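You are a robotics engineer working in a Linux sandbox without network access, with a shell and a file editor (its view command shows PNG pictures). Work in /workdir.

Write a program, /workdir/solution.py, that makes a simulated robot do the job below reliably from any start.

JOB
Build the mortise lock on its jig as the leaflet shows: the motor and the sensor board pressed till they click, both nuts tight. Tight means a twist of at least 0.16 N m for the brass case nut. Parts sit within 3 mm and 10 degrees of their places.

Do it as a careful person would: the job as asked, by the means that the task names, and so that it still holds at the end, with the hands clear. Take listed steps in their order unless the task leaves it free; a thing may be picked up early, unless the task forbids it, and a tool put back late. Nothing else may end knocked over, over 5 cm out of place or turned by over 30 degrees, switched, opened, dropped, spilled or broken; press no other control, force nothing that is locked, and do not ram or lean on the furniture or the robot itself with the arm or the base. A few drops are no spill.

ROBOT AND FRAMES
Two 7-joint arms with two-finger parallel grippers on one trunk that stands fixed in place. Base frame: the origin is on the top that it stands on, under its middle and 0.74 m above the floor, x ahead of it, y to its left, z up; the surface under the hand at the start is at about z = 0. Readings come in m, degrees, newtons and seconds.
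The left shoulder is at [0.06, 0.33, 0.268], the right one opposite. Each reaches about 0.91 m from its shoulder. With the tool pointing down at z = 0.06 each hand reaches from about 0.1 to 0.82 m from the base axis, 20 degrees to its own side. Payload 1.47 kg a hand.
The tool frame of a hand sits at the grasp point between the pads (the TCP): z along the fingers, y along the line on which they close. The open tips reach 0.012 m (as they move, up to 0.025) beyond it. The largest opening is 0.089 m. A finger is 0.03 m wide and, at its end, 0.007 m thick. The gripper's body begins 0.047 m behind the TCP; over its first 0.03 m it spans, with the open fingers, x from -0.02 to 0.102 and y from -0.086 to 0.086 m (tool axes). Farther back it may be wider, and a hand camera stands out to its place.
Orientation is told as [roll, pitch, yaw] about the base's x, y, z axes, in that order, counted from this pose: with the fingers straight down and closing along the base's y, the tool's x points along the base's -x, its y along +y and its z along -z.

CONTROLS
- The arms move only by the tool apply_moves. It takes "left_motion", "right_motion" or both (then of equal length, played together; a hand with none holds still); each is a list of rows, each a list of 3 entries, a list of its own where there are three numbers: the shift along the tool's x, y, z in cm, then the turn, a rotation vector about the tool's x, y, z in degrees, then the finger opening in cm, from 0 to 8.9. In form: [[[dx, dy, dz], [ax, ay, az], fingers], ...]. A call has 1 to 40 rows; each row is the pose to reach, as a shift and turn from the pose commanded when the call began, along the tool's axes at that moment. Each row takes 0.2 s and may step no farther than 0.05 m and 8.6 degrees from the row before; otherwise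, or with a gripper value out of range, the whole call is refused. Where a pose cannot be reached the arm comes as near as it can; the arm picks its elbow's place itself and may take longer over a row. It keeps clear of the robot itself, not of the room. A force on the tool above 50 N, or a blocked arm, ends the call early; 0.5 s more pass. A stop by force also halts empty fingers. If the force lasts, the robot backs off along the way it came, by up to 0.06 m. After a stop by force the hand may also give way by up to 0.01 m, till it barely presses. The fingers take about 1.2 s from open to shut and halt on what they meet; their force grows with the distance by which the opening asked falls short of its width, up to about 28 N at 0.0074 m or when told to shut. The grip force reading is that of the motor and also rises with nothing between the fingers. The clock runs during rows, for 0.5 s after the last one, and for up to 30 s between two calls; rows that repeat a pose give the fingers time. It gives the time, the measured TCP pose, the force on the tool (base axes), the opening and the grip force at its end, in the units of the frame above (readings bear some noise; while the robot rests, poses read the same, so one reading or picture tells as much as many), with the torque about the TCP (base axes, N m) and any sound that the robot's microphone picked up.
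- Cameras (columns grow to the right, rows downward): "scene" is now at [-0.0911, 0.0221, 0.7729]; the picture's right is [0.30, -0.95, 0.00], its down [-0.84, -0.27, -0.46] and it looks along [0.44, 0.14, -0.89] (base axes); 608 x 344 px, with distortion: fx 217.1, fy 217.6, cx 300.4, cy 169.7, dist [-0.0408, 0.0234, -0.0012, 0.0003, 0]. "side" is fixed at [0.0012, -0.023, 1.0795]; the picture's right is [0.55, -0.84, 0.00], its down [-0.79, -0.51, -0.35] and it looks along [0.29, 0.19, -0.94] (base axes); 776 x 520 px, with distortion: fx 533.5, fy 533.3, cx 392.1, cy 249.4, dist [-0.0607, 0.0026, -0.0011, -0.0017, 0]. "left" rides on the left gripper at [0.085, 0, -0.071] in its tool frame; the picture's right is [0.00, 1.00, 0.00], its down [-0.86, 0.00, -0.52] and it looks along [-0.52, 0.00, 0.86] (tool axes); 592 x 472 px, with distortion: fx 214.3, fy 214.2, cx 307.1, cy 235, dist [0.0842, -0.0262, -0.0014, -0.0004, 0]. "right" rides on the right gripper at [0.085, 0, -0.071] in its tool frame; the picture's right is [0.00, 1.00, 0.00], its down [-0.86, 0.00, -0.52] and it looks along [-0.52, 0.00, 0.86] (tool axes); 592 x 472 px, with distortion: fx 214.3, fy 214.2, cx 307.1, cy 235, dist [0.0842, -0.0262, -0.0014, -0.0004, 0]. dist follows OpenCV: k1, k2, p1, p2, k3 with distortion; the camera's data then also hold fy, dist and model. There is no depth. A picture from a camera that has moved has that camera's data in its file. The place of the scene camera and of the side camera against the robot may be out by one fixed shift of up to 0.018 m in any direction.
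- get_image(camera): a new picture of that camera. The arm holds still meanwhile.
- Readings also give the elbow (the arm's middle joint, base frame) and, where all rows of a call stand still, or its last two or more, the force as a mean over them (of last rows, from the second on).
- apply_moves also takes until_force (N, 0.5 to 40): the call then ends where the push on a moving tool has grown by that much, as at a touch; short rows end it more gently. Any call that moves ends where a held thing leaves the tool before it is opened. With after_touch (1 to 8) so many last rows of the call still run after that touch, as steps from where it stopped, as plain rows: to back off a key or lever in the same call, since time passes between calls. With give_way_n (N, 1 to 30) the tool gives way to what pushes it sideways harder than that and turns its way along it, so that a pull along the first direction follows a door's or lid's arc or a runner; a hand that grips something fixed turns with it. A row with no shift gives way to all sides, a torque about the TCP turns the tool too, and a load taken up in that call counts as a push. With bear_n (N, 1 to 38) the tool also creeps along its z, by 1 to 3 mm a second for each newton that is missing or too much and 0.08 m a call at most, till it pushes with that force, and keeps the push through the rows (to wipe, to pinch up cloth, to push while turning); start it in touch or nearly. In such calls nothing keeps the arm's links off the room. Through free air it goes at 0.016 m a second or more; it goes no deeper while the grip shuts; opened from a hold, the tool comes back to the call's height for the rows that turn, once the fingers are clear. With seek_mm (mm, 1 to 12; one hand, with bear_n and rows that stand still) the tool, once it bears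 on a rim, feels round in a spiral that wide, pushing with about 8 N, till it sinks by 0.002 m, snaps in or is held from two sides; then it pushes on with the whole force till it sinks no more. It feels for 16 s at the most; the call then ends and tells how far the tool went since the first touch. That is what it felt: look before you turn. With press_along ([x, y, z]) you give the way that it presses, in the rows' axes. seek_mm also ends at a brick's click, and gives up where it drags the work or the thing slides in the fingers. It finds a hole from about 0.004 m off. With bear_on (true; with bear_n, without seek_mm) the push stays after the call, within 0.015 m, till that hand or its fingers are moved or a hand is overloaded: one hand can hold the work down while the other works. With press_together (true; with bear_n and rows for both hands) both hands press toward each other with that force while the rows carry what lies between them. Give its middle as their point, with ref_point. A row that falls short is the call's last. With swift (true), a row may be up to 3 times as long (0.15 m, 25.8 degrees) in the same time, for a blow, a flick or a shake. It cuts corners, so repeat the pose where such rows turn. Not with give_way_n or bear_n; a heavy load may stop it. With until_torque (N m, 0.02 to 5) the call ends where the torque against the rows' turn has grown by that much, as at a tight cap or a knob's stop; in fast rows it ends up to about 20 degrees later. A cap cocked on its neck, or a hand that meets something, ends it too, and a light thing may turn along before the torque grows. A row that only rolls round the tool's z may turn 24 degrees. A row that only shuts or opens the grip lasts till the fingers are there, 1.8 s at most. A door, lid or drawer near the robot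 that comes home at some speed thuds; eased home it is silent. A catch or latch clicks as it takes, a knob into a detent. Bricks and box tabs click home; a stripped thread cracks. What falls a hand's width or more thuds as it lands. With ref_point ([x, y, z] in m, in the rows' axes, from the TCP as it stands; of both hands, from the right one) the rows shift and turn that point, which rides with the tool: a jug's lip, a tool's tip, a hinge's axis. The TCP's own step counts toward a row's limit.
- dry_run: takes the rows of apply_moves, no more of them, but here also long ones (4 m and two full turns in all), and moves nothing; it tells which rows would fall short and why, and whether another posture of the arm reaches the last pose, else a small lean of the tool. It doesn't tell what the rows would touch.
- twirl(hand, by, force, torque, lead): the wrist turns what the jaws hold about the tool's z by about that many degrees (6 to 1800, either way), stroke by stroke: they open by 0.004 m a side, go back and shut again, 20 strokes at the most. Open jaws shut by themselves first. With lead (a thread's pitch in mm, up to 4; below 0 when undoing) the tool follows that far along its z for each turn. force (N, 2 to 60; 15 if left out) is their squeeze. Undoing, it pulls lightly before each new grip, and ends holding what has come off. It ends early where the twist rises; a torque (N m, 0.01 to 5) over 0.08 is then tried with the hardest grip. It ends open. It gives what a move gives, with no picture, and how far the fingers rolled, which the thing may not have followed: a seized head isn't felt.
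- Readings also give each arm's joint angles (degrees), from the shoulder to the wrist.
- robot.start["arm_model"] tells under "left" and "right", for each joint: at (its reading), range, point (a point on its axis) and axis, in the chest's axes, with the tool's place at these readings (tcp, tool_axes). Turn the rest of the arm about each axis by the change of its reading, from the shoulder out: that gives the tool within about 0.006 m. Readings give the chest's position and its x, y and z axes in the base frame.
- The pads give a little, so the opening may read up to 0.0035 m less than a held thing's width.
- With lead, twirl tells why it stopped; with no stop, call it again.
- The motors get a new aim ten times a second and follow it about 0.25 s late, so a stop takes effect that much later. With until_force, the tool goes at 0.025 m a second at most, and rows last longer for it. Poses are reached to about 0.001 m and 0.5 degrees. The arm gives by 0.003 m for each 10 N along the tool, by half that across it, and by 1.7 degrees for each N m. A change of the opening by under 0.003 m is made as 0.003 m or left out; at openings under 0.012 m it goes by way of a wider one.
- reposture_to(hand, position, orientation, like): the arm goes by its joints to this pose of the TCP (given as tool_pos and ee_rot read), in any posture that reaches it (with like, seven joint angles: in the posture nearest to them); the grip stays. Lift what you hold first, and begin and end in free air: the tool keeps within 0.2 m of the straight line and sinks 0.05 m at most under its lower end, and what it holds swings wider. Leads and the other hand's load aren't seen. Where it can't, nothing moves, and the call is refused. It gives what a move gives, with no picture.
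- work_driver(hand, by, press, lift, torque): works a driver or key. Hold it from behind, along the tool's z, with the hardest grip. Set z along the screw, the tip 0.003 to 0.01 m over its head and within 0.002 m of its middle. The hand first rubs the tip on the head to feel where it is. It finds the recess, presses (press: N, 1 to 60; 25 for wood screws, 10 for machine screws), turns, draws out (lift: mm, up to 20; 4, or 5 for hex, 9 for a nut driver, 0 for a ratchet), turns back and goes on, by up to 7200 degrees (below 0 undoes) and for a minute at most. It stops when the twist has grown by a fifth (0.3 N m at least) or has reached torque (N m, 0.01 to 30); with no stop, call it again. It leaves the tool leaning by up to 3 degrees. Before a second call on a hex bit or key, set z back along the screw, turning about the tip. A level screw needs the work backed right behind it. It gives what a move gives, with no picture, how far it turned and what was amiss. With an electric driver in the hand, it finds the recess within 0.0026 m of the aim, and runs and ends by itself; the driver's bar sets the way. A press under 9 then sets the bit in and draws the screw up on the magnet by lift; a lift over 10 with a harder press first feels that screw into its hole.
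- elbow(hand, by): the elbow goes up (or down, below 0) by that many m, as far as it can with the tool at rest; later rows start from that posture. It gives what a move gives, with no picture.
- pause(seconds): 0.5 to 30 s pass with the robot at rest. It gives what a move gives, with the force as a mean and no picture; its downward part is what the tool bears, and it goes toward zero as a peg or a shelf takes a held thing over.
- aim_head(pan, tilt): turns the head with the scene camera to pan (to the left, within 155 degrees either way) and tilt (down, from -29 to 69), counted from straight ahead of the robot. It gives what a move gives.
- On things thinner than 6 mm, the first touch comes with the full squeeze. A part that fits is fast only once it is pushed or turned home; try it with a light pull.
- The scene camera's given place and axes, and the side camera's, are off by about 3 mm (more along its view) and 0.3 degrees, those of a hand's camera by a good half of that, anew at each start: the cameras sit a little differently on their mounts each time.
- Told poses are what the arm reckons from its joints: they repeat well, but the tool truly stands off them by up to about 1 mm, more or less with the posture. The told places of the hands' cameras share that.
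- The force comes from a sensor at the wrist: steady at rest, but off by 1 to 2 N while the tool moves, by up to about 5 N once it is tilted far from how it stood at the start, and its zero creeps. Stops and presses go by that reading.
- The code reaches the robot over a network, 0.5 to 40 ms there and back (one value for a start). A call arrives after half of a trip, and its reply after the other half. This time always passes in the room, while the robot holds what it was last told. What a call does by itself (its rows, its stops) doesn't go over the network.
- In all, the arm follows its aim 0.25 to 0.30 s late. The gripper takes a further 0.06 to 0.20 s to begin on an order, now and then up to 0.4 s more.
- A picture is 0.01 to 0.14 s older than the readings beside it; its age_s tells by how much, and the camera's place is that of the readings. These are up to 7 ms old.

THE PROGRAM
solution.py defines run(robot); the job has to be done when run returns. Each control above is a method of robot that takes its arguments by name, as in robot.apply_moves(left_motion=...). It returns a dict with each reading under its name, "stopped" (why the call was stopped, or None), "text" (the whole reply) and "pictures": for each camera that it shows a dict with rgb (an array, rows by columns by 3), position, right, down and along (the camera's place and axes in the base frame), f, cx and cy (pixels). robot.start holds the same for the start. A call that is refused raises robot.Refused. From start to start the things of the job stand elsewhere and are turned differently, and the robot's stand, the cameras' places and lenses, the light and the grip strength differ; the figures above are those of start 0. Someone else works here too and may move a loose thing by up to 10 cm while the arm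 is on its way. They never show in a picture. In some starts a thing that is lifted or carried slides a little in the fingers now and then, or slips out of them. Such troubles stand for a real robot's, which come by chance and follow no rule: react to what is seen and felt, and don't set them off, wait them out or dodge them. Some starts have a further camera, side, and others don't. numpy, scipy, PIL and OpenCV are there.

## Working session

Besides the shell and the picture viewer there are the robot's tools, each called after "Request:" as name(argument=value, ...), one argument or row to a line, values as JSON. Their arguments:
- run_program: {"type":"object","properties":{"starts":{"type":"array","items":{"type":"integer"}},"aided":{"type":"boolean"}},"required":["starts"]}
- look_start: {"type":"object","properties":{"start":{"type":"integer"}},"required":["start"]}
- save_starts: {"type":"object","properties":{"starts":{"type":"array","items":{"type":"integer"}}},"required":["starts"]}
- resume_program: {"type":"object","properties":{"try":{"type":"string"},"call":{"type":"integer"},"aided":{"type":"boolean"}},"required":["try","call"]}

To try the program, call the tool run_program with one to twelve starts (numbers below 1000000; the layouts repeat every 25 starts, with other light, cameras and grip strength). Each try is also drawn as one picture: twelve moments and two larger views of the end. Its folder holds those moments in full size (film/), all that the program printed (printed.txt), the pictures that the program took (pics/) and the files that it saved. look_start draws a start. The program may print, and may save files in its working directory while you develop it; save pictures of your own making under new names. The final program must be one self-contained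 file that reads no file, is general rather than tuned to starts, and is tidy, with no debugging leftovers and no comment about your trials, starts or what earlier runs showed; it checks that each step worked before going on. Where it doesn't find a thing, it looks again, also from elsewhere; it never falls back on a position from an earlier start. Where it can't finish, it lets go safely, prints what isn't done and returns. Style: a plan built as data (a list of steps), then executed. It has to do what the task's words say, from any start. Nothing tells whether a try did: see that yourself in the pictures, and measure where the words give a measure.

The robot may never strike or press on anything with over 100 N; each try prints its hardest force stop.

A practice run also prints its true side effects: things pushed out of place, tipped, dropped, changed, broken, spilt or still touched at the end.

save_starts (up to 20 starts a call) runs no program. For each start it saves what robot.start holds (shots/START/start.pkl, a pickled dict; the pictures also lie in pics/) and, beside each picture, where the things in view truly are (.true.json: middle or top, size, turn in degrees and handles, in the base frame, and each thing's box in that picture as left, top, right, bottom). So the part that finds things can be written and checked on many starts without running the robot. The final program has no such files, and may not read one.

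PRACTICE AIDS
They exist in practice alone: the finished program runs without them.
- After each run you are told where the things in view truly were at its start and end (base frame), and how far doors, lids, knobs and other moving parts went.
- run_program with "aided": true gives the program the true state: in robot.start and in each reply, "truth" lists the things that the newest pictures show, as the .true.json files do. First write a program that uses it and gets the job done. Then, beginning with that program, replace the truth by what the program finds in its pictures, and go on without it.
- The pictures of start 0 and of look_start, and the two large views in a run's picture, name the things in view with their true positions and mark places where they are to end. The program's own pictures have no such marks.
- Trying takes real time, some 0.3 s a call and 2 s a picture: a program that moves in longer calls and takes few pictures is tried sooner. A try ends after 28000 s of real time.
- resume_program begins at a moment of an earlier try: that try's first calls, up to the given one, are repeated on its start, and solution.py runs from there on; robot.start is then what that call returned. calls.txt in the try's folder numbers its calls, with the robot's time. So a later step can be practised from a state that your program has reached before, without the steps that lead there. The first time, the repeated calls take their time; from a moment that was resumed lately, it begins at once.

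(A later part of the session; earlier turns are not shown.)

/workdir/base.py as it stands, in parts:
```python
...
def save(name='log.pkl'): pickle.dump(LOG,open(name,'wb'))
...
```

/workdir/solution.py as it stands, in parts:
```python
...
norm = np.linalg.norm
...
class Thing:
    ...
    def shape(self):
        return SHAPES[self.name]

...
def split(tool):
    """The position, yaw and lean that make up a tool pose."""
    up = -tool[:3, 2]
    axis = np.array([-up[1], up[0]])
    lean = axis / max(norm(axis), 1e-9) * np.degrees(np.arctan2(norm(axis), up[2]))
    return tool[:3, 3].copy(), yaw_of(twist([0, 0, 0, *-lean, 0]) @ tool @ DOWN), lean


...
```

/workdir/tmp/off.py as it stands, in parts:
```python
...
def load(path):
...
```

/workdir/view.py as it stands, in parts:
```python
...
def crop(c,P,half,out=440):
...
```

View /workdir/runs/072_start135/film.png

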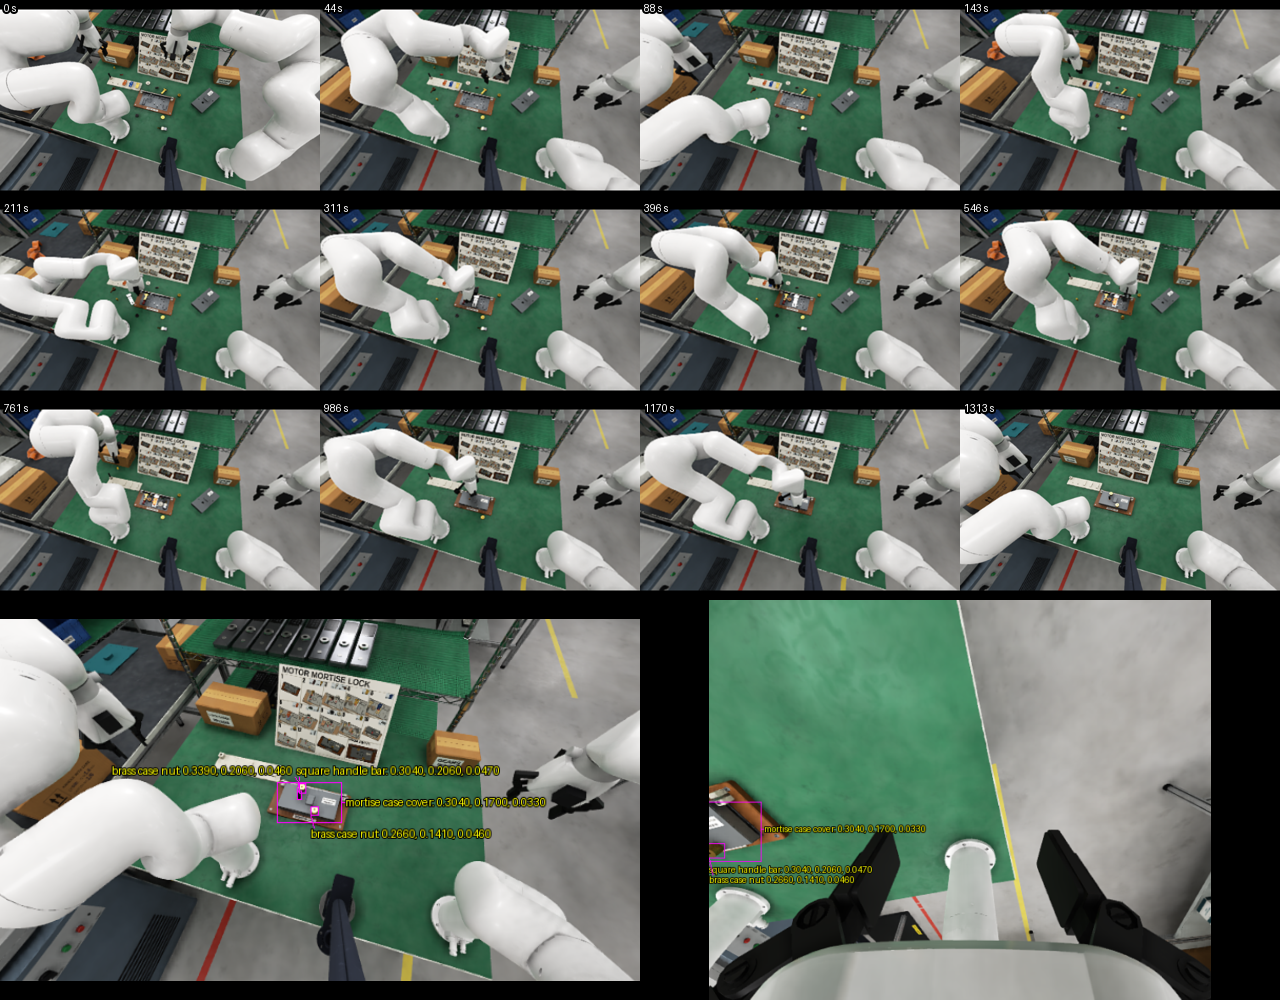

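```bash
cd /workdir && for d in runs/071_* runs/072_*; do echo "=== $d $(cmp -s $d/solution.py solution.py && echo same-program)"; cat $d/printed.txt | cut -c1-200 | tail -30; done; grep -n "def _candidates" -A32 solution.py
```

```text
=== runs/071_start128 same-program
The spring is fitted, at attempt 2.
The latch bolt is fitted, at attempt 2.
The dead bolt is fitted, at attempt 1.
The follower is fitted, at attempt 1.
The brass tumbler is fitted, at attempt 1.
The blue tumbler is fitted, at attempt 1.
The copper tumbler is fitted, at attempt 1.
The sensor board is fitted, at attempt 1.
The motor is fitted, at attempt 1.
The black gear is fitted, at attempt 2.
The white gear is fitted, at attempt 1.
The sleeve is fitted, at attempt 1.
The sleeve is fitted, at attempt 1.
The cover is fitted, at attempt 1.
The nut is fitted, at attempt 2.
The nut is fitted, at attempt 1.
The bar is fitted, at attempt 1.
=== runs/071_start129 same-program
The spring is fitted, at attempt 1.
The latch bolt is fitted, at attempt 1.
The dead bolt is fitted, at attempt 1.
The follower is fitted, at attempt 1.
The brass tumbler is fitted, at attempt 1.
The blue tumbler is fitted, at attempt 1.
The copper tumbler is fitted, at attempt 1.
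The sensor board is fitted, at attempt 1.
The motor is fitted, at attempt 2.
The black gear is fitted, at attempt 1.
The white gear is fitted, at attempt 1.
The sleeve is fitted, at attempt 1.
The sleeve is fitted, at attempt 1.
The cover is fitted, at attempt 1.
The nut is fitted, at attempt 1.
The nut is fitted, at attempt 1.
The bar is fitted, at attempt 1.
=== runs/071_start130 same-program
The spring is fitted, at attempt 2.
Setback: the latch bolt slipped in the fingers.
The latch bolt is fitted, at attempt 3.
The dead bolt is fitted, at attempt 1.
The follower is fitted, at attempt 1.
The brass tumbler is fitted, at attempt 1.
The blue tumbler is fitted, at attempt 1.
The copper tumbler is fitted, at attempt 1.
The sensor board is fitted, at attempt 1.
The motor is fitted, at attempt 1.
The black gear is fitted, at attempt 1.
The white gear is fitted, at attempt 1.
The sleeve is fitted, at attempt 1.
The sleeve is fitted, at attempt 1.
Setback: the cover slipped in the fingers.
Setback: the cover slipped in the fingers.
The cover is fitted, at attempt 3.
The nut is fitted, at attempt 1.
The nut is fitted, at attempt 1.
The bar is fitted, at attempt 1.
=== runs/071_start142 same-program
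The spring is fitted, at attempt 2.
The latch bolt is fitted, at attempt 1.
The dead bolt is fitted, at attempt 1.
The follower is fitted, at attempt 2.
The brass tumbler is fitted, at attempt 1.
The blue tumbler is fitted, at attempt 1.
The copper tumbler is fitted, at attempt 1.
The sensor board is fitted, at attempt 1.
The motor is fitted, at attempt 1.
The black gear is fitted, at attempt 1.
The white gear is fitted, at attempt 1.
The sleeve is fitted, at attempt 1.
The sleeve is fitted, at attempt 1.
The cover is fitted, at attempt 1.
The nut is fitted, at attempt 1.
The nut is fitted, at attempt 1.
The bar is fitted, at attempt 1.
=== runs/071_start166 same-program
Setback: the spring slipped in the fingers.
The spring is fitted, at attempt 2.
The latch bolt is fitted, at attempt 1.
The dead bolt is fitted, at attempt 1.
The follower is fitted, at attempt 2.
The brass tumbler is fitted, at attempt 1.
The blue tumbler is fitted, at attempt 1.
The copper tumbler is fitted, at attempt 1.
The sensor board is fitted, at attempt 1.
The motor is fitted, at attempt 2.
Setback: there is no free way for the left hand.
The black gear is fitted, at attempt 3.
The white gear is fitted, at attempt 1.
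The sleeve is fitted, at attempt 1.
The sleeve is fitted, at attempt 1.
The cover is fitted, at attempt 1.
Setback: the nut slipped in the fingers.
Setback: there is no free way for the left hand.
Setback: there is no free way for the left hand.
The nut is fitted, at attempt 6.
The nut is fitted, at attempt 1.
The bar has slid in the fingers.
The bar is fitted, at attempt 1.
=== runs/072_start131 same-program
The spring is fitted, at attempt 1.
The latch bolt is fitted, at attempt 1.
The dead bolt is fitted, at attempt 1.
Setback: the follower slipped in the fingers.
Setback: the follower slipped in the fingers.
The follower is fitted, at attempt 3.
The brass tumbler is fitted, at attempt 1.
The blue tumbler is fitted, at attempt 1.
Setback: the copper tumbler slipped in the fingers.
The copper tumbler is fitted, at attempt 2.
The sensor board is fitted, at attempt 1.
The motor is fitted, at attempt 1.
The black gear is fitted, at attempt 1.
The white gear is fitted, at attempt 1.
The sleeve is fitted, at attempt 1.
The sleeve is fitted, at attempt 1.
The cover is fitted, at attempt 1.
The nut is fitted, at attempt 1.
The nut is fitted, at attempt 1.
The bar is fitted, at attempt 1.
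=== runs/072_start132 same-program
Setback: the spring is not rightly between the fingers.
Setback: the left arm did not get through: it fell short.
Setback: the left arm did not get through: it fell short.
Setback: the left arm did not get through: it fell short.
The spring is fitted, at attempt 5.
The latch bolt is fitted, at attempt 2.
The dead bolt is fitted, at attempt 1.
The follower is fitted, at attempt 2.
The brass tumbler is fitted, at attempt 1.
The blue tumbler is fitted, at attempt 1.
The copper tumbler is fitted, at attempt 1.
The sensor board is fitted, at attempt 2.
The motor is fitted, at attempt 1.
The black gear is fitted, at attempt 1.
The white gear is fitted, at attempt 1.
The sleeve is fitted, at attempt 1.
The sleeve is fitted, at attempt 1.
The cover is fitted, at attempt 1.
The nut is fitted, at attempt 1.
The nut is fitted, at attempt 1.
The bar is fitted, at attempt 1.
=== runs/072_start133 same-program
The spring is fitted, at attempt 1.
The latch bolt is fitted, at attempt 1.
The dead bolt is fitted, at attempt 1.
The follower is fitted, at attempt 2.
The brass tumbler is fitted, at attempt 1.
The blue tumbler is fitted, at attempt 1.
The copper tumbler is fitted, at attempt 1.
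The sensor board is fitted, at attempt 1.
The motor is fitted, at attempt 1.
The black gear is fitted, at attempt 1.
The white gear is fitted, at attempt 1.
The sleeve is fitted, at attempt 1.
The sleeve is fitted, at attempt 1.
The cover is fitted, at attempt 1.
The nut is fitted, at attempt 1.
The nut is fitted, at attempt 1.
The bar is fitted, at attempt 2.
=== runs/072_start134 same-program
Setback: the spring slipped in the fingers.
The spring is fitted, at attempt 5.
The latch bolt is fitted, at attempt 1.
The dead bolt is fitted, at attempt 1.
The follower is fitted, at attempt 1.
Setback: the brass tumbler slipped in the fingers.
The brass tumbler is fitted, at attempt 2.
The blue tumbler is fitted, at attempt 1.
The copper tumbler is fitted, at attempt 1.
The sensor board is fitted, at attempt 1.
Setback: the motor slipped in the fingers.
The motor is fitted, at attempt 2.
The black gear is fitted, at attempt 1.
The white gear is fitted, at attempt 1.
The sleeve is fitted, at attempt 1.
The sleeve is fitted, at attempt 1.
The cover is fitted, at attempt 1.
The nut is fitted, at attempt 1.
The nut is fitted, at attempt 1.
The bar is fitted, at attempt 1.
=== runs/072_start135 same-program
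The spring is fitted, at attempt 1.
The latch bolt is fitted, at attempt 1.
Setback: the dead bolt slipped in the fingers.
The dead bolt is fitted, at attempt 2.
The follower is not seen in its seat.
The follower is fitted, at attempt 2.
The brass tumbler is fitted, at attempt 1.
The blue tumbler is fitted, at attempt 1.
The copper tumbler is fitted, at attempt 1.
The sensor board is fitted, at attempt 1.
The motor is fitted, at attempt 1.
The black gear is fitted, at attempt 2.
The white gear is fitted, at attempt 1.
The sleeve is fitted, at attempt 1.
Setback: the sleeve slipped in the fingers.
Setback: the sleeve slipped in the fingers.
The sleeve is fitted, at attempt 3.
The cover has slid in the fingers.
The cover is fitted, at attempt 1.
The nut is fitted, at attempt 1.
The nut is fitted, at attempt 1.
The bar is fitted, at attempt 1.
775:    def _candidates(charts, thing, taken, allowed):
776-        """The places and turns at which a thing's stencil best fits the charts."""
777-        (groups, ring), chart = stencil(thing.shape), charts[0]
778-        unknown = taken | (chart.weight == 0)
779-        inside = {c: np.min([np.where(k.weight > 0, k.layer(c), chart.layer(c)) * (1 - 0.8 * k.layer('mat', True))
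780-                             for k in charts], 0) for c in groups}
781-        key = min(groups, key=lambda c: inside[c].sum())
782-        around = np.max([chart.layer(g, True) for g in thing.ground], 0) if thing.ground else 1 - inside[key]
783-        anchor = groups[key][norm(groups[key] - groups[key].mean(0), axis=1).argmin(), :2]
784-        radius = norm(thing.shape.points[:, :2] - anchor, axis=1).max()
785-        stride, margin = int(1 + radius / 45), int((radius + 40) / chart.CELL)
786-        free = chart.table & ~taken
787-        likely = ndimage.maximum_filter((inside[key] > 0.25) & free, int(radius / 2) if thing.large else 1) & free
788-        seeds = np.argwhere(likely[::stride, ::stride]) * stride
789-        if allowed and len(seeds):
790-            seeds = seeds[allowed(chart.corner + chart.CELL * seeds)]
791-        if not len(seeds):
792-            return []
793-
794-        def evidence(fit, doubt, blind):
795-            fit = np.pad(np.where(unknown, blind, fit), margin, constant_values=blind)
796-            return np.log(doubt + (1 - doubt) * fit).astype(np.float32).ravel()
797-
798-        tests = [(points, evidence(inside[c], 0.08, 0.3) / len(groups)) for c, points in groups.items()]
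799-        tests.append((ring, evidence(around, 0.15, 0.6)))
800-        pitch = np.array([chart.size[1] + 2 * margin, 1])
801-        start, xy, period = (seeds + margin) @ pitch, chart.corner + chart.CELL * seeds, max(thing.period, 1)
802-        spacing = 15 if radius < 20 else 10 if radius < 60 else 5
803-        yaws = np.arange(-120, -59, 3) if thing.tall else np.arange(0, period, spacing)
804-        scores, found = np.ones((len(yaws), len(seeds))), []
805-        for row, yaw in zip(scores, yaws):
806-            for points, layer in tests:
807-                steps = np.round((points[:, :2] - anchor) @ pose(yaw=yaw)[:2, :2].T / chart.CELL).astype(int)
```

```bash
cd /workdir && head -c 2500 runs/072_start135/calls.txt; echo; ls runs/072_start135/pics | wc -l; ls runs/072_start135/pics | head; ls runs/072_start135/film; grep -n "PLAN" solution.py | head; grep -n "^def run" -B60 -A40 solution.py
```

```text
1 1.0 s apply_moves
2 2.0 s apply_moves
3 5.8 s apply_moves
4 5.8 s dry_run
5 9.6 s apply_moves
6 10.4 s elbow
7 10.4 s get_image
8 10.5 s dry_run
9 13.4 s apply_moves
10 14.3 s elbow
11 14.3 s get_image
12 14.4 s dry_run
13 16.3 s apply_moves
14 16.3 s get_image
15 16.4 s dry_run
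16 18.1 s apply_moves
17 18.1 s get_image
18 18.2 s dry_run
19 21.4 s apply_moves
20 22.2 s elbow
21 22.2 s get_image
22 22.3 s dry_run
23 24.0 s apply_moves
24 24.1 s get_image
25 24.1 s dry_run
26 25.9 s apply_moves
27 25.9 s get_image
28 26.0 s dry_run
29 28.4 s apply_moves
30 28.4 s dry_run
31 29.8 s apply_moves
32 29.8 s get_image
33 29.8 s dry_run
34 31.9 s apply_moves
35 31.9 s get_image
36 32.0 s dry_run
37 35.7 s apply_moves
38 36.6 s elbow
39 36.6 s get_image
40 36.7 s dry_run
41 39.4 s apply_moves
42 40.3 s elbow
43 40.3 s get_image
44 40.3 s dry_run
45 43.5 s apply_moves
46 44.4 s elbow
47 44.4 s get_image
48 44.4 s dry_run
49 48.2 s apply_moves
50 49.1 s elbow
51 49.1 s get_image
52 49.1 s dry_run
53 50.9 s apply_moves
54 50.9 s get_image
55 50.9 s dry_run
56 53.1 s apply_moves
57 53.1 s get_image
58 53.1 s dry_run
59 54.9 s apply_moves
60 54.9 s get_image
61 55.0 s dry_run
62 56.7 s apply_moves
63 56.7 s get_image
64 69.0 s dry_run
65 72.3 s apply_moves
66 73.4 s elbow
67 73.4 s get_image
68 73.5 s dry_run
69 76.6 s apply_moves
70 77.5 s elbow
71 77.5 s get_image
72 77.5 s dry_run
73 80.7 s apply_moves
74 81.6 s elbow
75 81.6 s get_image
76 82.2 s dry_run
77 87.7 s apply_moves
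78 88.7 s elbow
79 88.8 s dry_run
80 93.9 s apply_moves
81 94.8 s elbow
82 94.8 s get_image
83 94.8 s dry_run
84 98.0 s apply_moves
85 99.0 s elbow
86 99.0 s get_image
87 99.0 s dry_run
88 102.2 s apply_moves
89 103.2 s elbow
90 103.2 s get_image
91 121.1 s dry_run
92 126.3 s apply_moves
93 127.1 s elbow
94 127.2 s dry_run
95 128.9 s apply_moves
96 128.9 s dry_run
97 129.0 s dry_run
98 133.6 s apply_moves
99 134.4 s elbow
100 134.4 s get_image
101 134.7 s dry_run
102 135.9 s apply_moves
103 135.9 s get_image
104 138.3 s apply_moves
105 139.7 s apply_moves
106 141.1 s apply_moves
107 141.1 s get_image
108 142.1 s apply_moves
109 143.2 s apply_moves
110 143.2 s dry_run
111 143.5 s dry_run
112 148.0 s apply_moves
113 148.8 s elbow
114 148.8 s get_image
115 149.0 s dry_run
116 150.1 s apply_moves
117 150.1 s get_image
118 155.7 s apply_moves
119 156.7 s apply_moves
120 158.1 s apply_moves
121 159.3 s apply_moves
122 160.6 s apply_moves
123 160.7 s dry_run
124 161.6 s apply_moves
125 161.6 s get_im
356
000_left.json
000_left.png
000_right.json
000_right.png
000_scene.json
000_scene.png
000_side.json
000_side.png
008_right.json
008_right.png
00_0s.png
01_44s.png
02_88s.png
03_143s.png
04_211s.png
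05_311s.png
06_396s.png
07_546s.png
08_761s.png
09_986s.png
10_1170s.png
11_1313s.png
3:PLAN lists the leaflet's steps: each part with its seat, its grips and how it is finished. The hand cameras survey the
1294:PLAN = [
2014:                if other.name in [step.part for step in PLAN] and not other.stand}
2040:        if bar is part or not (way := self.choose(bar, [way for way in self.ways(PLAN[-1], bar) if way.arm is arm])):
2108:    job, steps = Job(robot), list(PLAN)
2047-            tool = part.pose @ way.tool
2048-            self.misses.append(tool)
2049-            self.travel(arm, self.lifted(arm, tool, 20))
2050-            part.lose()
2051-            self.descend(arm, tool)
2052-            if arm.feel(pose(*STROKE * way.stroke) @ arm.aim, step=3, force=3):
2053-                # A round part wedges under a leaning bar, and rolls on if that rises as it goes.
2054-                arm.feel(pose(*20 * way.stroke[:2], 12) @ arm.aim, step=3, force=8)
2055-            arm.go(self.lifted(arm, arm.aim, 30), step=15)
2056-        self.travel(arm, self.lifted(arm, pose(z=30) @ origin))
2057-        if self.descend(arm, origin) > 3:
2058-            raise Setback('the bar does not go back to its place')
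2059-        self.let_go(arm)
2060-        bar.lay(bar.pose)
2061-        return way is not None
2062-
2063-    def recover(self):
2064-        """Draws the working hand back into free air, and lays down what it still holds."""
2065-        arm = self.working
2066-        if arm.held and arm.opening < SHUT:
2067-            arm.held.pose, arm.held.last, arm.held = None, arm.tool @ arm.hold, None
2068-        if arm.held:
2069-            arm.width = arm.opening
2070-        elif arm.gap == 0:
2071-            arm.set_gap(arm.opening + 5)
2072-        goals = self.lifted(arm, arm.aim, 30), self.lifted(arm, pose(z=20) @ arm.aim)
2073-        arm.go(next((goal for goal in goals if arm.reaches([goal])), arm.aim), step=8)
2074-        if arm.held:
2075-            self.set_down(arm)
2076-
2077-    def build(self, step):
2078-        """Fits the step's part; after a setback it is looked for anew."""
2079-        part = self.loose(step.part)
2080-        self.step, self.part, self.misses, self.slides, self.tight, trouble = step, part, [], 0, False, None
2081-        for arm in self.arms:
2082-            arm.shortfalls = []
2083-        for attempt in range(1, 25):
2084-            try:
2085-                if trouble:
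2086-                    self.recover()
2087-                    part.lose()
2088-                trouble = None
2089-                if self.attempt(step, part):
2090-                    self.fitted[part], part.pose = pose(*step.seat), self.seat(step)
2091-                    print(f'The {part.name} is fitted, at attempt {attempt}.')
2092-                    return
2093-            except self.troubles as setback:
2094-                print(f'Setback: {setback}.')
2095-                trouble = setback
2096-        raise Setback(trouble or f'the {part.name} does not stay in its seat')
2097-
2098-    def withdraw(self):
2099-        """Empties the working hand and parks it."""
2100-        for _ in range(3):
2101-            with contextlib.suppress(*self.troubles):
2102-                self.recover()
2103-                self.travel(self.working, PARKED[self.working.side])
2104-                return
2105-
2106-
2107:def run(robot):
2108-    job, steps = Job(robot), list(PLAN)
2109-    try:
2110-        job.survey()
2111-        while steps:
2112-            job.build(steps[0])
2113-            steps.pop(0)
2114-    except job.troubles as setback:
2115-        print(f'Stopped because {setback}. Not fitted: {", ".join(step.part for step in steps)}.')
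2116-    if job.working:
2117-        job.withdraw()
```

```bash
cd /workdir && grep -n "slipped in the fingers" -B14 -A3 solution.py | head -90; sed -n 1294,1335p solution.py; cat runs/072_start135/pics/008_right.json; ls runs/072_start135/pics | tail -30 | tr '\n' ' '
```

```text
1115-        return 'short' not in answer
1116-
1117-    def play(self, poses, **guard):
1118-        """Runs through the poses and tells whether a guard ended the move."""
1119-        for first in range(0, len(poses), 40):
1120-            batch = poses[first:first + 40]
1121-            stopped = self.read(self.robot.apply_moves(**self.rows(batch), **guard))['stopped']
1122-            miss = untwist(inv(batch[-1]) @ self.tool)
1123-            off = norm(miss[:3]) > 5 or norm(miss[3:]) > 3
1124-            if guard and stopped:
1125-                self.aim = min(self.course(batch, 0.25), key=lambda T: norm((T - self.tool)[:3, 3]))
1126-            else:
1127-                self.aim = self.tool if stopped or off else batch[-1] @ twist(0.3 * miss)
1128-            if self.held and not max(self.width - 4, SHUT) < self.opening < self.width + 4:
1129:                raise Setback(f'the {self.held.name} slipped in the fingers')
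1130-            if guard and stopped:
1131-                return True
1132-            if off:
PLAN = [
    Step('spring', (-70, -28.3, 0), Grip(10.8, (2.2,), (4, 6)), drop=3.6, rolls=True),
    Step('latch bolt', (-70, 17.2, 0), Grip(24, (6,), (14, 12)), shy=15),
    Step('dead bolt', (4, 4.05, 0), Grip(33.8, (6,), (27.5, 25)), shy=19.2),
    Step('follower', (*RING, 0), Grip(24.4, (7, 12.5), (3, 0, 6), (0, 15, -15), squares=False)),
    Step('brass tumbler', (4, -5, 4), Grip(21.6, (-1.2,), (-14.5, -12)), drop=1.6),
    Step('blue tumbler', (4, -5, 8), Grip(21.6, (-1.2,), (-14.5,)), drop=1.6),
    Step('copper tumbler', (4, -5, 12), Grip(25.9, (-1.2,), (-14,), centre=(-2.15, 0)), drop=1.6),
    Step('sensor board', (46, 40.5, 0), Grip(25.2, (7.8,), (-7.9,), centre=(0.3, 0)), shy=14, finish='press', proud=3),
    Step('motor', (79, -7.8, 0), Grip(20, (6.5,), (-12, -14, -10)), finish='press', proud=3),
    Step('black gear', (*SMALL_PIN, 0), HUB, proud=5),
    Step('white gear', (*LARGE_PIN, 0), HUB, proud=5),
    Step('sleeve', (*POSTS[0], 0), SLEEVE, proud=5),
    Step('sleeve', (*POSTS[1], 0), SLEEVE, proud=5),
    Step('cover', (0, 0, 4.3), Grip(25.5, (20.3,), (0, 3, -3), centre=(4, -1)), shy=18),
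    Step('nut', (*POSTS[0], 22.8), NUT, finish='screw', proud=8.5),
    Step('nut', (*POSTS[1], 22.8), NUT, finish='screw', proud=8.5),
    Step('bar', (*RING, 0), Grip(8, (48,)), proud=10),
]


def inventory():
    """All that is searched for."""
    return ([Thing('jig', levels=(-5,), foot=FLOOR), Thing('tray', 180, (6,)), Thing('cover'),
             Thing('large carton', 180, (4, 102), ground=(), tall=True),
             Thing('small carton', 180, (4, 81), ground=(), tall=True),
             Thing('leaflet', 360, (4,), tall=True)]
            + [Thing(f'{metal} tumbler', 360, (2,), 16, ON_TRAY, 'pedestal') for metal in ('brass', 'blue', 'copper')]
            + [Thing('bar', 90, (42,), TRAY_TOP, ON_TRAY, 'socket', roll=180), Thing('spring', 180, (6,), roll=7.5),
               Thing('latch bolt', 360, (6,)), Thing('dead bolt', 360, (6,)), Thing('follower', 360, (14,)),
               Thing('sensor board'), Thing('motor'), Thing('black gear', 0), Thing('white gear', 0),
               Thing('sleeve', 0, roll=180), Thing('sleeve', 0, roll=180), Thing('nut', 0), Thing('nut', 0)])


# Where each hand looks over the table from: distance and bearing from its column, and yaw against the bearing.
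STATIONS = {
    'right': ((330, 65, 180), (440, 55, 270), (440, 27, 270), (440, 2, 270), (400, 0, 180), (240, 10, 180),
              (250, 48, 180)),
    'left': ((250, 70, 180), (430, 55, 180), (440, 33, 90), (490, 14, 30), (410, -38, 90), (440, -15, 180),
             (440, 11, 180), (240, 35, 180), (230, -5, 180), (240, -45, 180)),
}
LOOKOUTS = (220.0, 205.0, 250.0)
{"position": [0.2354, 0.0464, 0.2916], "right": [0.9074, -0.4203, 0.0046], "down": [-0.3619, -0.7756, 0.5172], "along": [-0.2139, -0.471, -0.8558], "f": 214.3, "cx": 307.1, "cy": 235.0, "fy": 214.2, "dist": [0.0842, -0.0262, -0.0014, -0.0004, 0], "model": "radial", "age_s": 0.02}851_left.json 851_left.png 858_left.json 858_left.png 861_left.json 861_left.png 865_left.json 865_left.png 872_left.json 872_left.png 875_left.json 875_left.png 889_left.json 889_left.png 892_left.json 892_left.png 899_left.json 899_left.png 902_left.json 902_left.png 906_left.json 906_left.png 913_left.json 913_left.png 916_left.json 916_left.png 925_left.json 925_left.png 928_left.json 928_left.png 
```

```bash
cd /workdir && python - <<'E'
from PIL import Image, ImageDraw
import glob
ds=sorted(glob.glob('runs/071_*')+glob.glob('runs/072_*'))
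W=Image.new('RGB',(640*3,370*4))
for i,d in enumerate(ds):
    im=Image.open(d+'/film.png').convert('RGB').crop((0,615,640,985))
    ImageDraw.Draw(im).text((5,5),d,fill='red')
    W.paste(im,(640*(i%3),370*(i//3)))
W.save('tmp/ends_last10.png')
E
```

```text
(no output)
```

View /workdir/tmp/ends_last10.png

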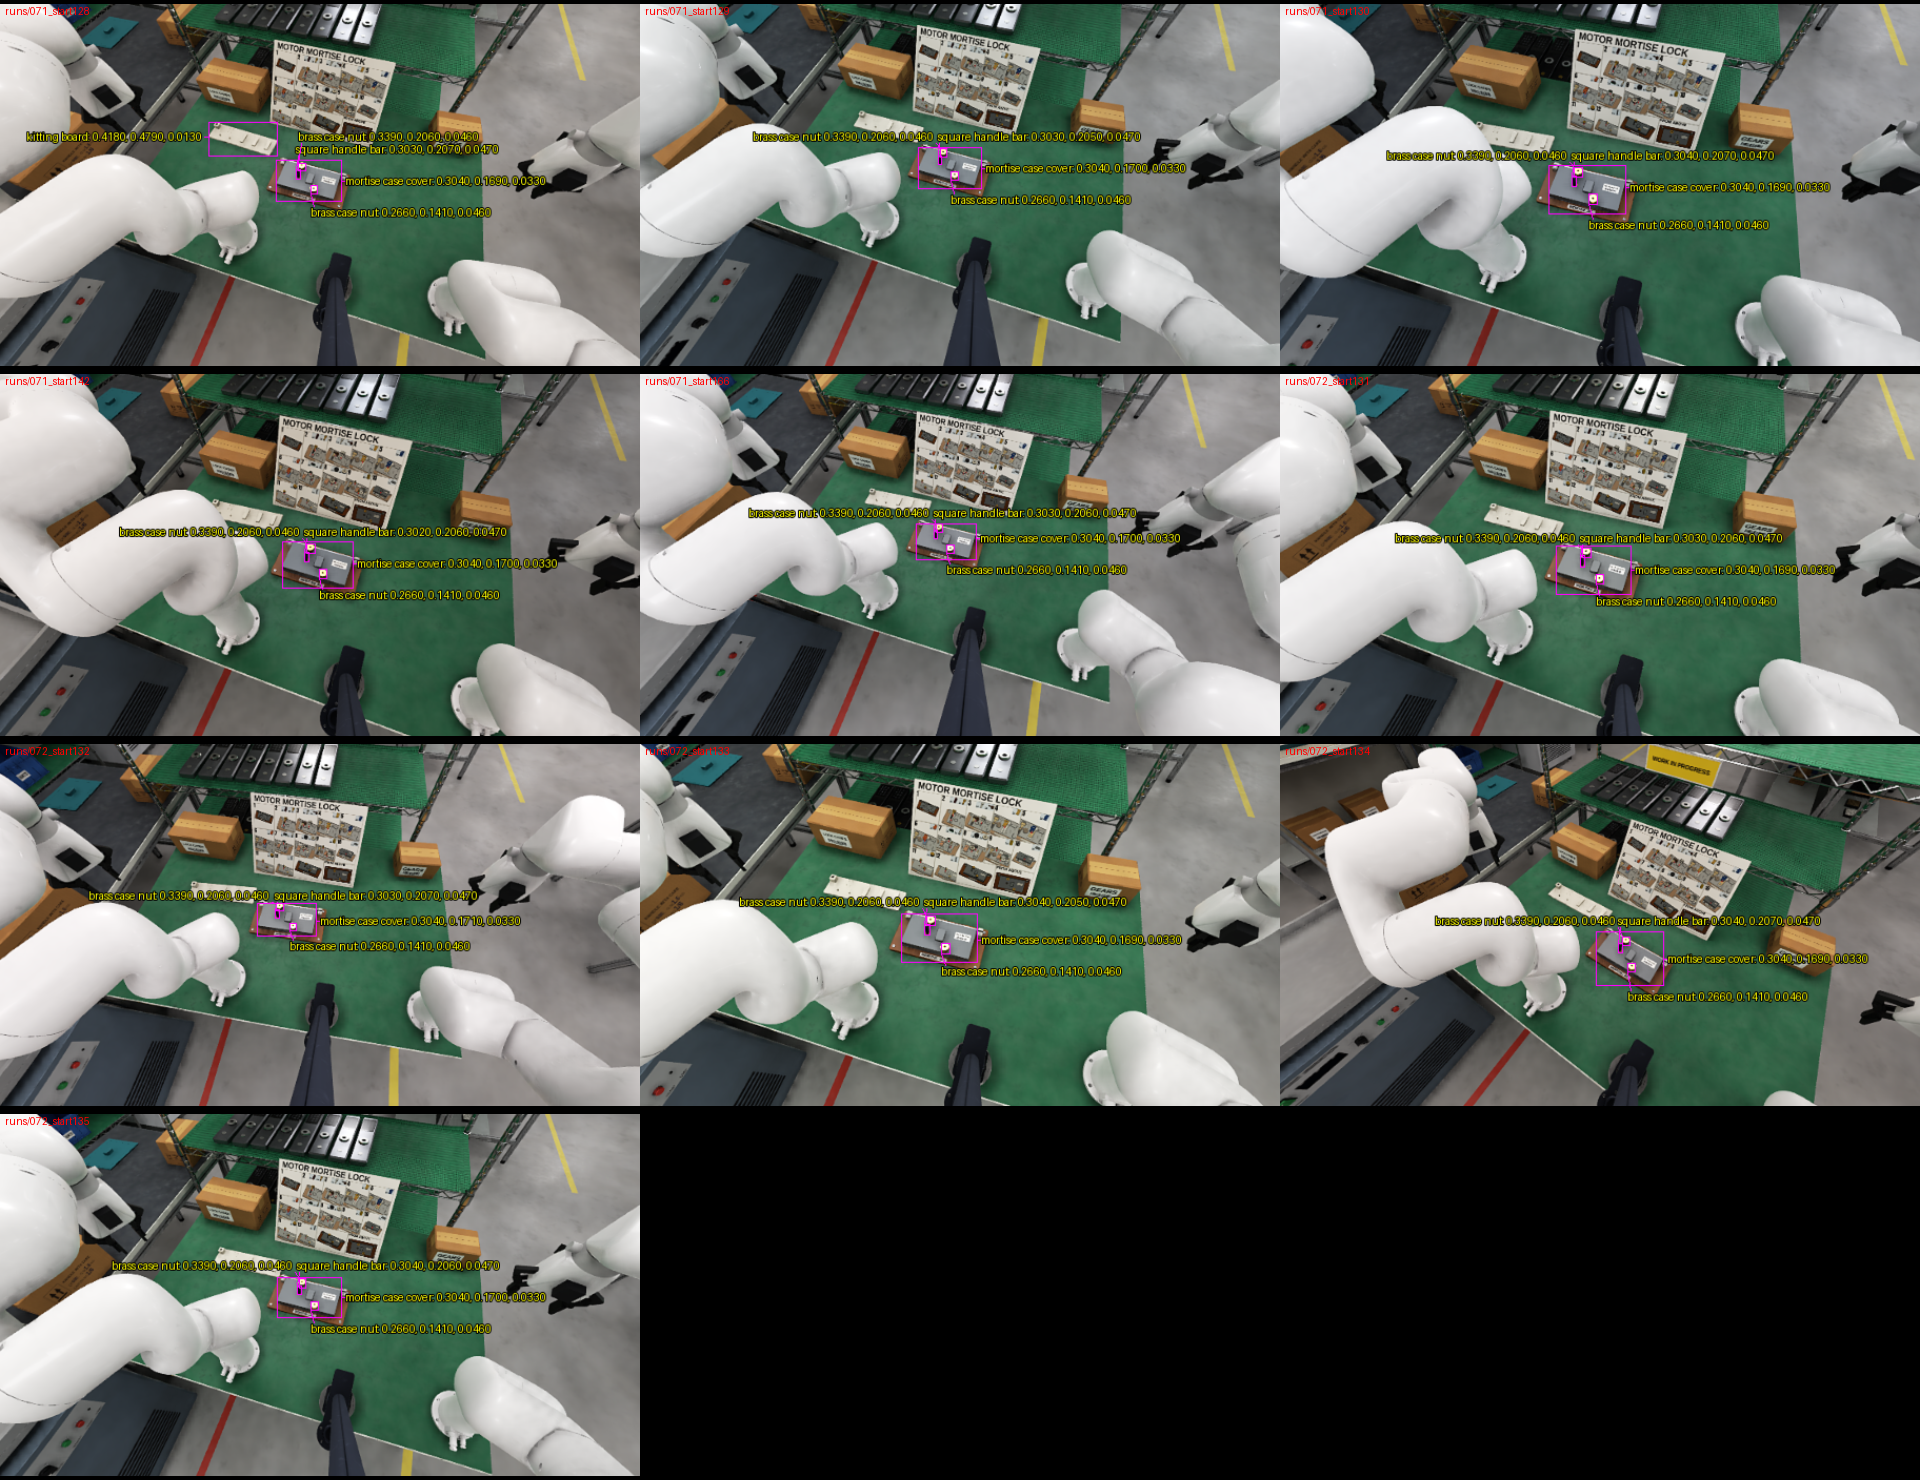

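```bash
cd /workdir && cat > tmp/inside10.py <<'E'
import glob, json, cv2, numpy as np
from PIL import Image, ImageDraw
ds=sorted(glob.glob('runs/071_*')+glob.glob('runs/072_*'))
S=2600
ys=0.17+0.115-np.arange(int(.23*S))/S; xs=0.304+0.07-np.arange(int(.14*S))/S
X,Y=np.meshgrid(xs,ys,indexing='ij')
def rect(p,z=0.02):
    c=json.load(open(p[:-4]+'.json')); im=np.array(Image.open(p).convert('RGB'))
    R=np.array([c['right'],c['down'],c['along']])
    P=(np.stack([X,Y,np.full_like(X,z)],-1)-c['position'])@R.T
    if P[...,2].min()<0.02: return None
    u,v=P[...,0]/P[...,2],P[...,1]/P[...,2]; r=u*u+v*v
    if r.max()>3.5: return None
    k1,k2,p1,p2,_=c['dist']; g=1+k1*r+k2*r*r
    U=(u*g+2*p1*u*v+p2*(r+2*u*u))*c['f']+c['cx']; V=(v*g+p1*(r+2*v*v)+2*p2*u*v)*c['fy']+c['cy']
    return cv2.remap(im,U.astype('f4'),V.astype('f4'),cv2.INTER_CUBIC)
W=Image.new('RGB',(X.shape[1]*3,X.shape[0]*4))
for i,d in enumerate(ds):
    best=None
    for p in sorted(glob.glob(d+'/pics/*_left.png')+glob.glob(d+'/pics/*_right.png'),key=lambda p:int(p.split('/')[-1].split('_')[0])):
        c=json.load(open(p[:-4]+'.json'))
        if np.linalg.norm(np.array(c['position'])-[.304,.17,.02])>0.24: continue
        t=rect(p)
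        if t is None: continue
        h=cv2.cvtColor(t,cv2.COLOR_RGB2HSV)[60:-60,60:-60]
        blue=((h[...,0]>100)&(h[...,0]<125)&(h[...,1]>110)&(h[...,2]>70)).sum()
        dark=(h[...,2]<35).mean()
        if blue>60 and dark<0.3: best=(p,t)
    im=Image.fromarray(best[1]); ImageDraw.Draw(im).text((5,5),best[0],fill='yellow')
    W.paste(im,(X.shape[1]*(i%3),X.shape[0]*(i//3)))
W.save('tmp/inside_last10.png')
E
python tmp/inside10.py; cmp solution.py tmp/final_071.py && echo same
```

```text
same
```

View /workdir/tmp/inside_last10.png

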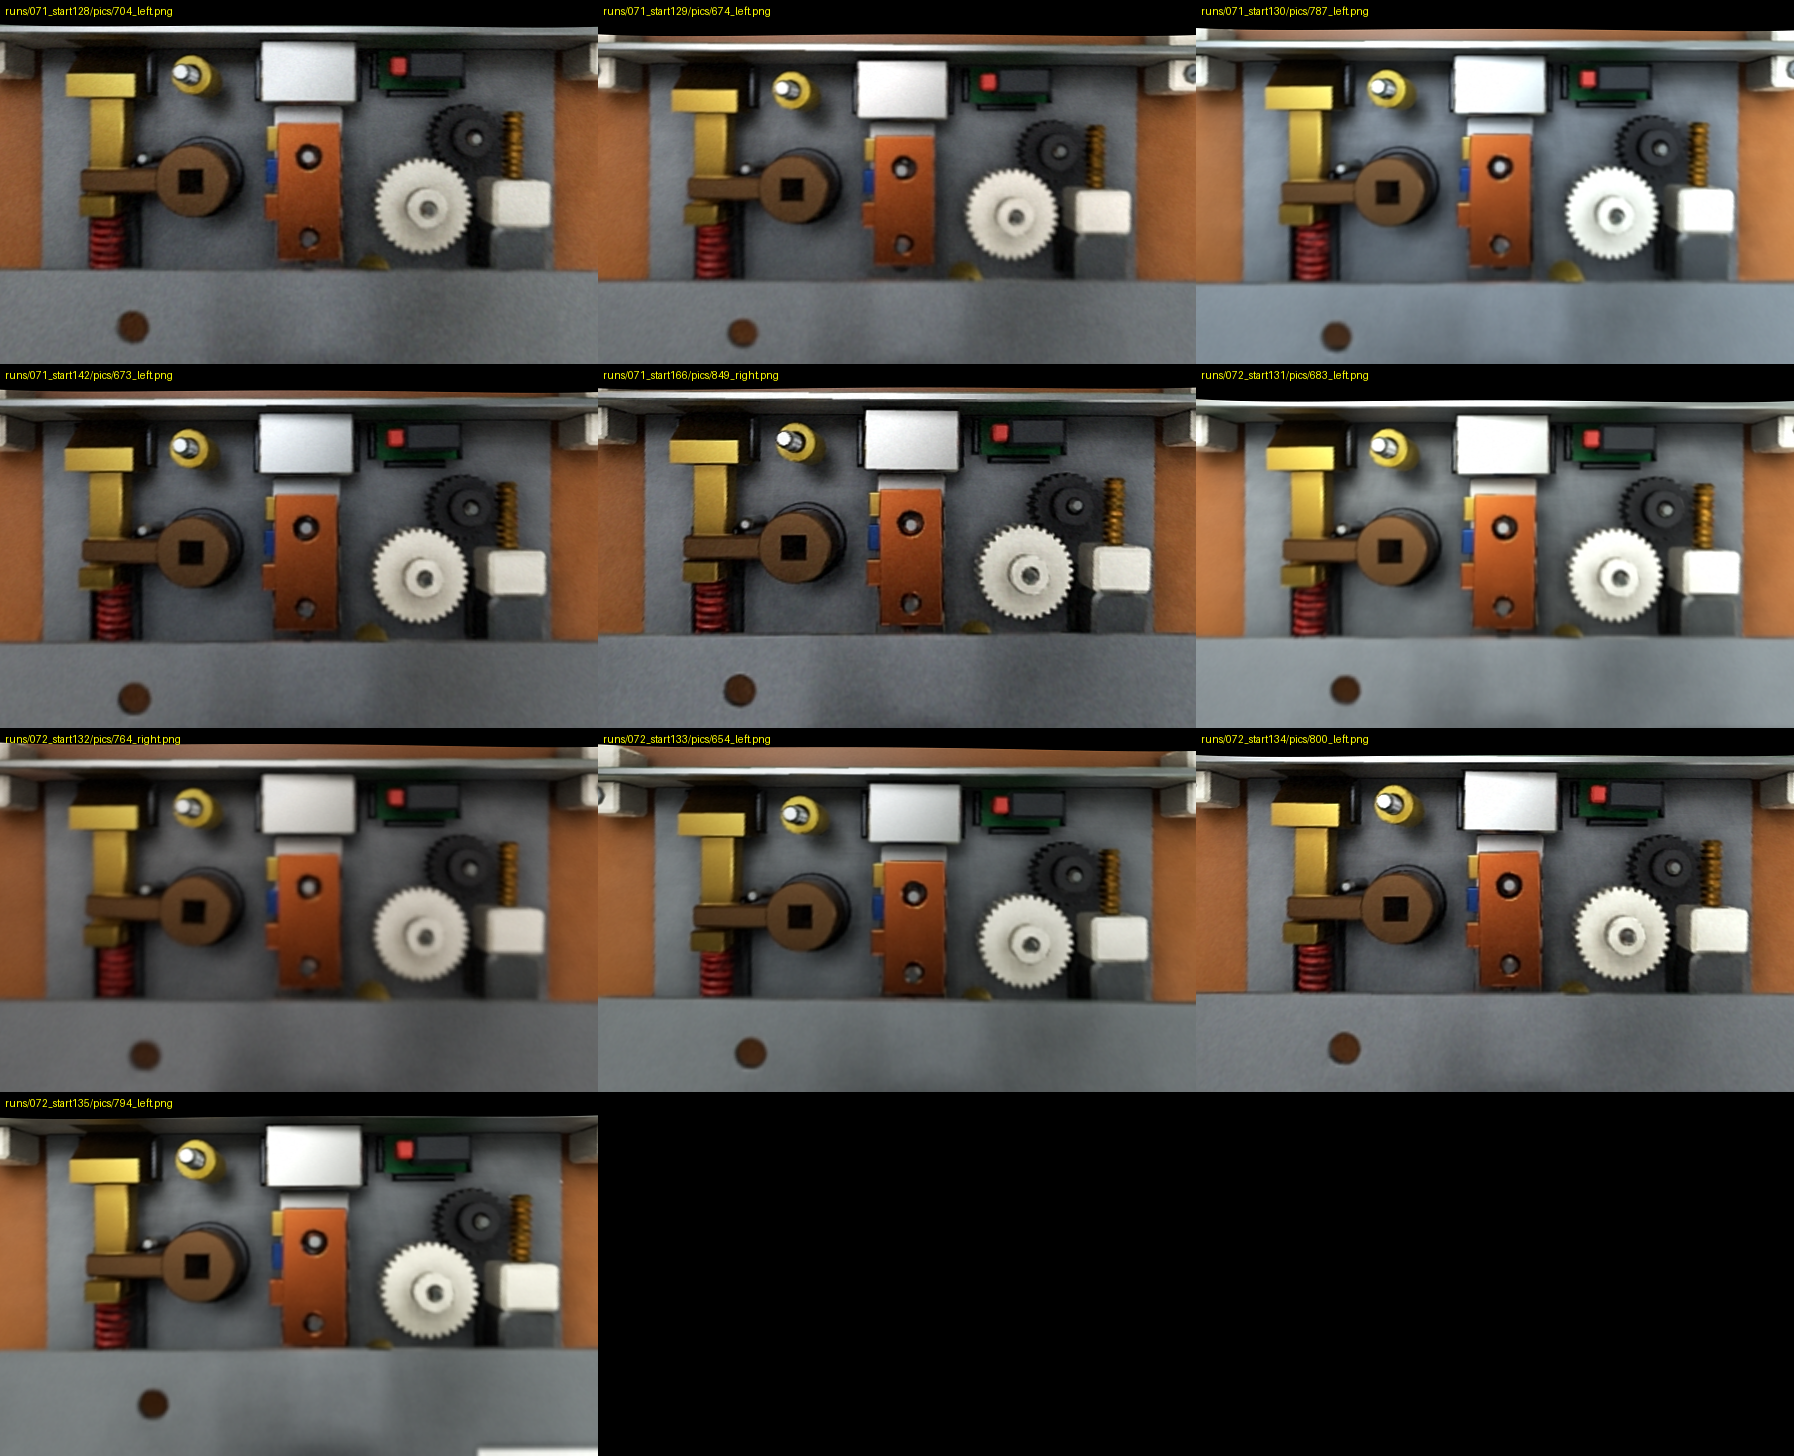

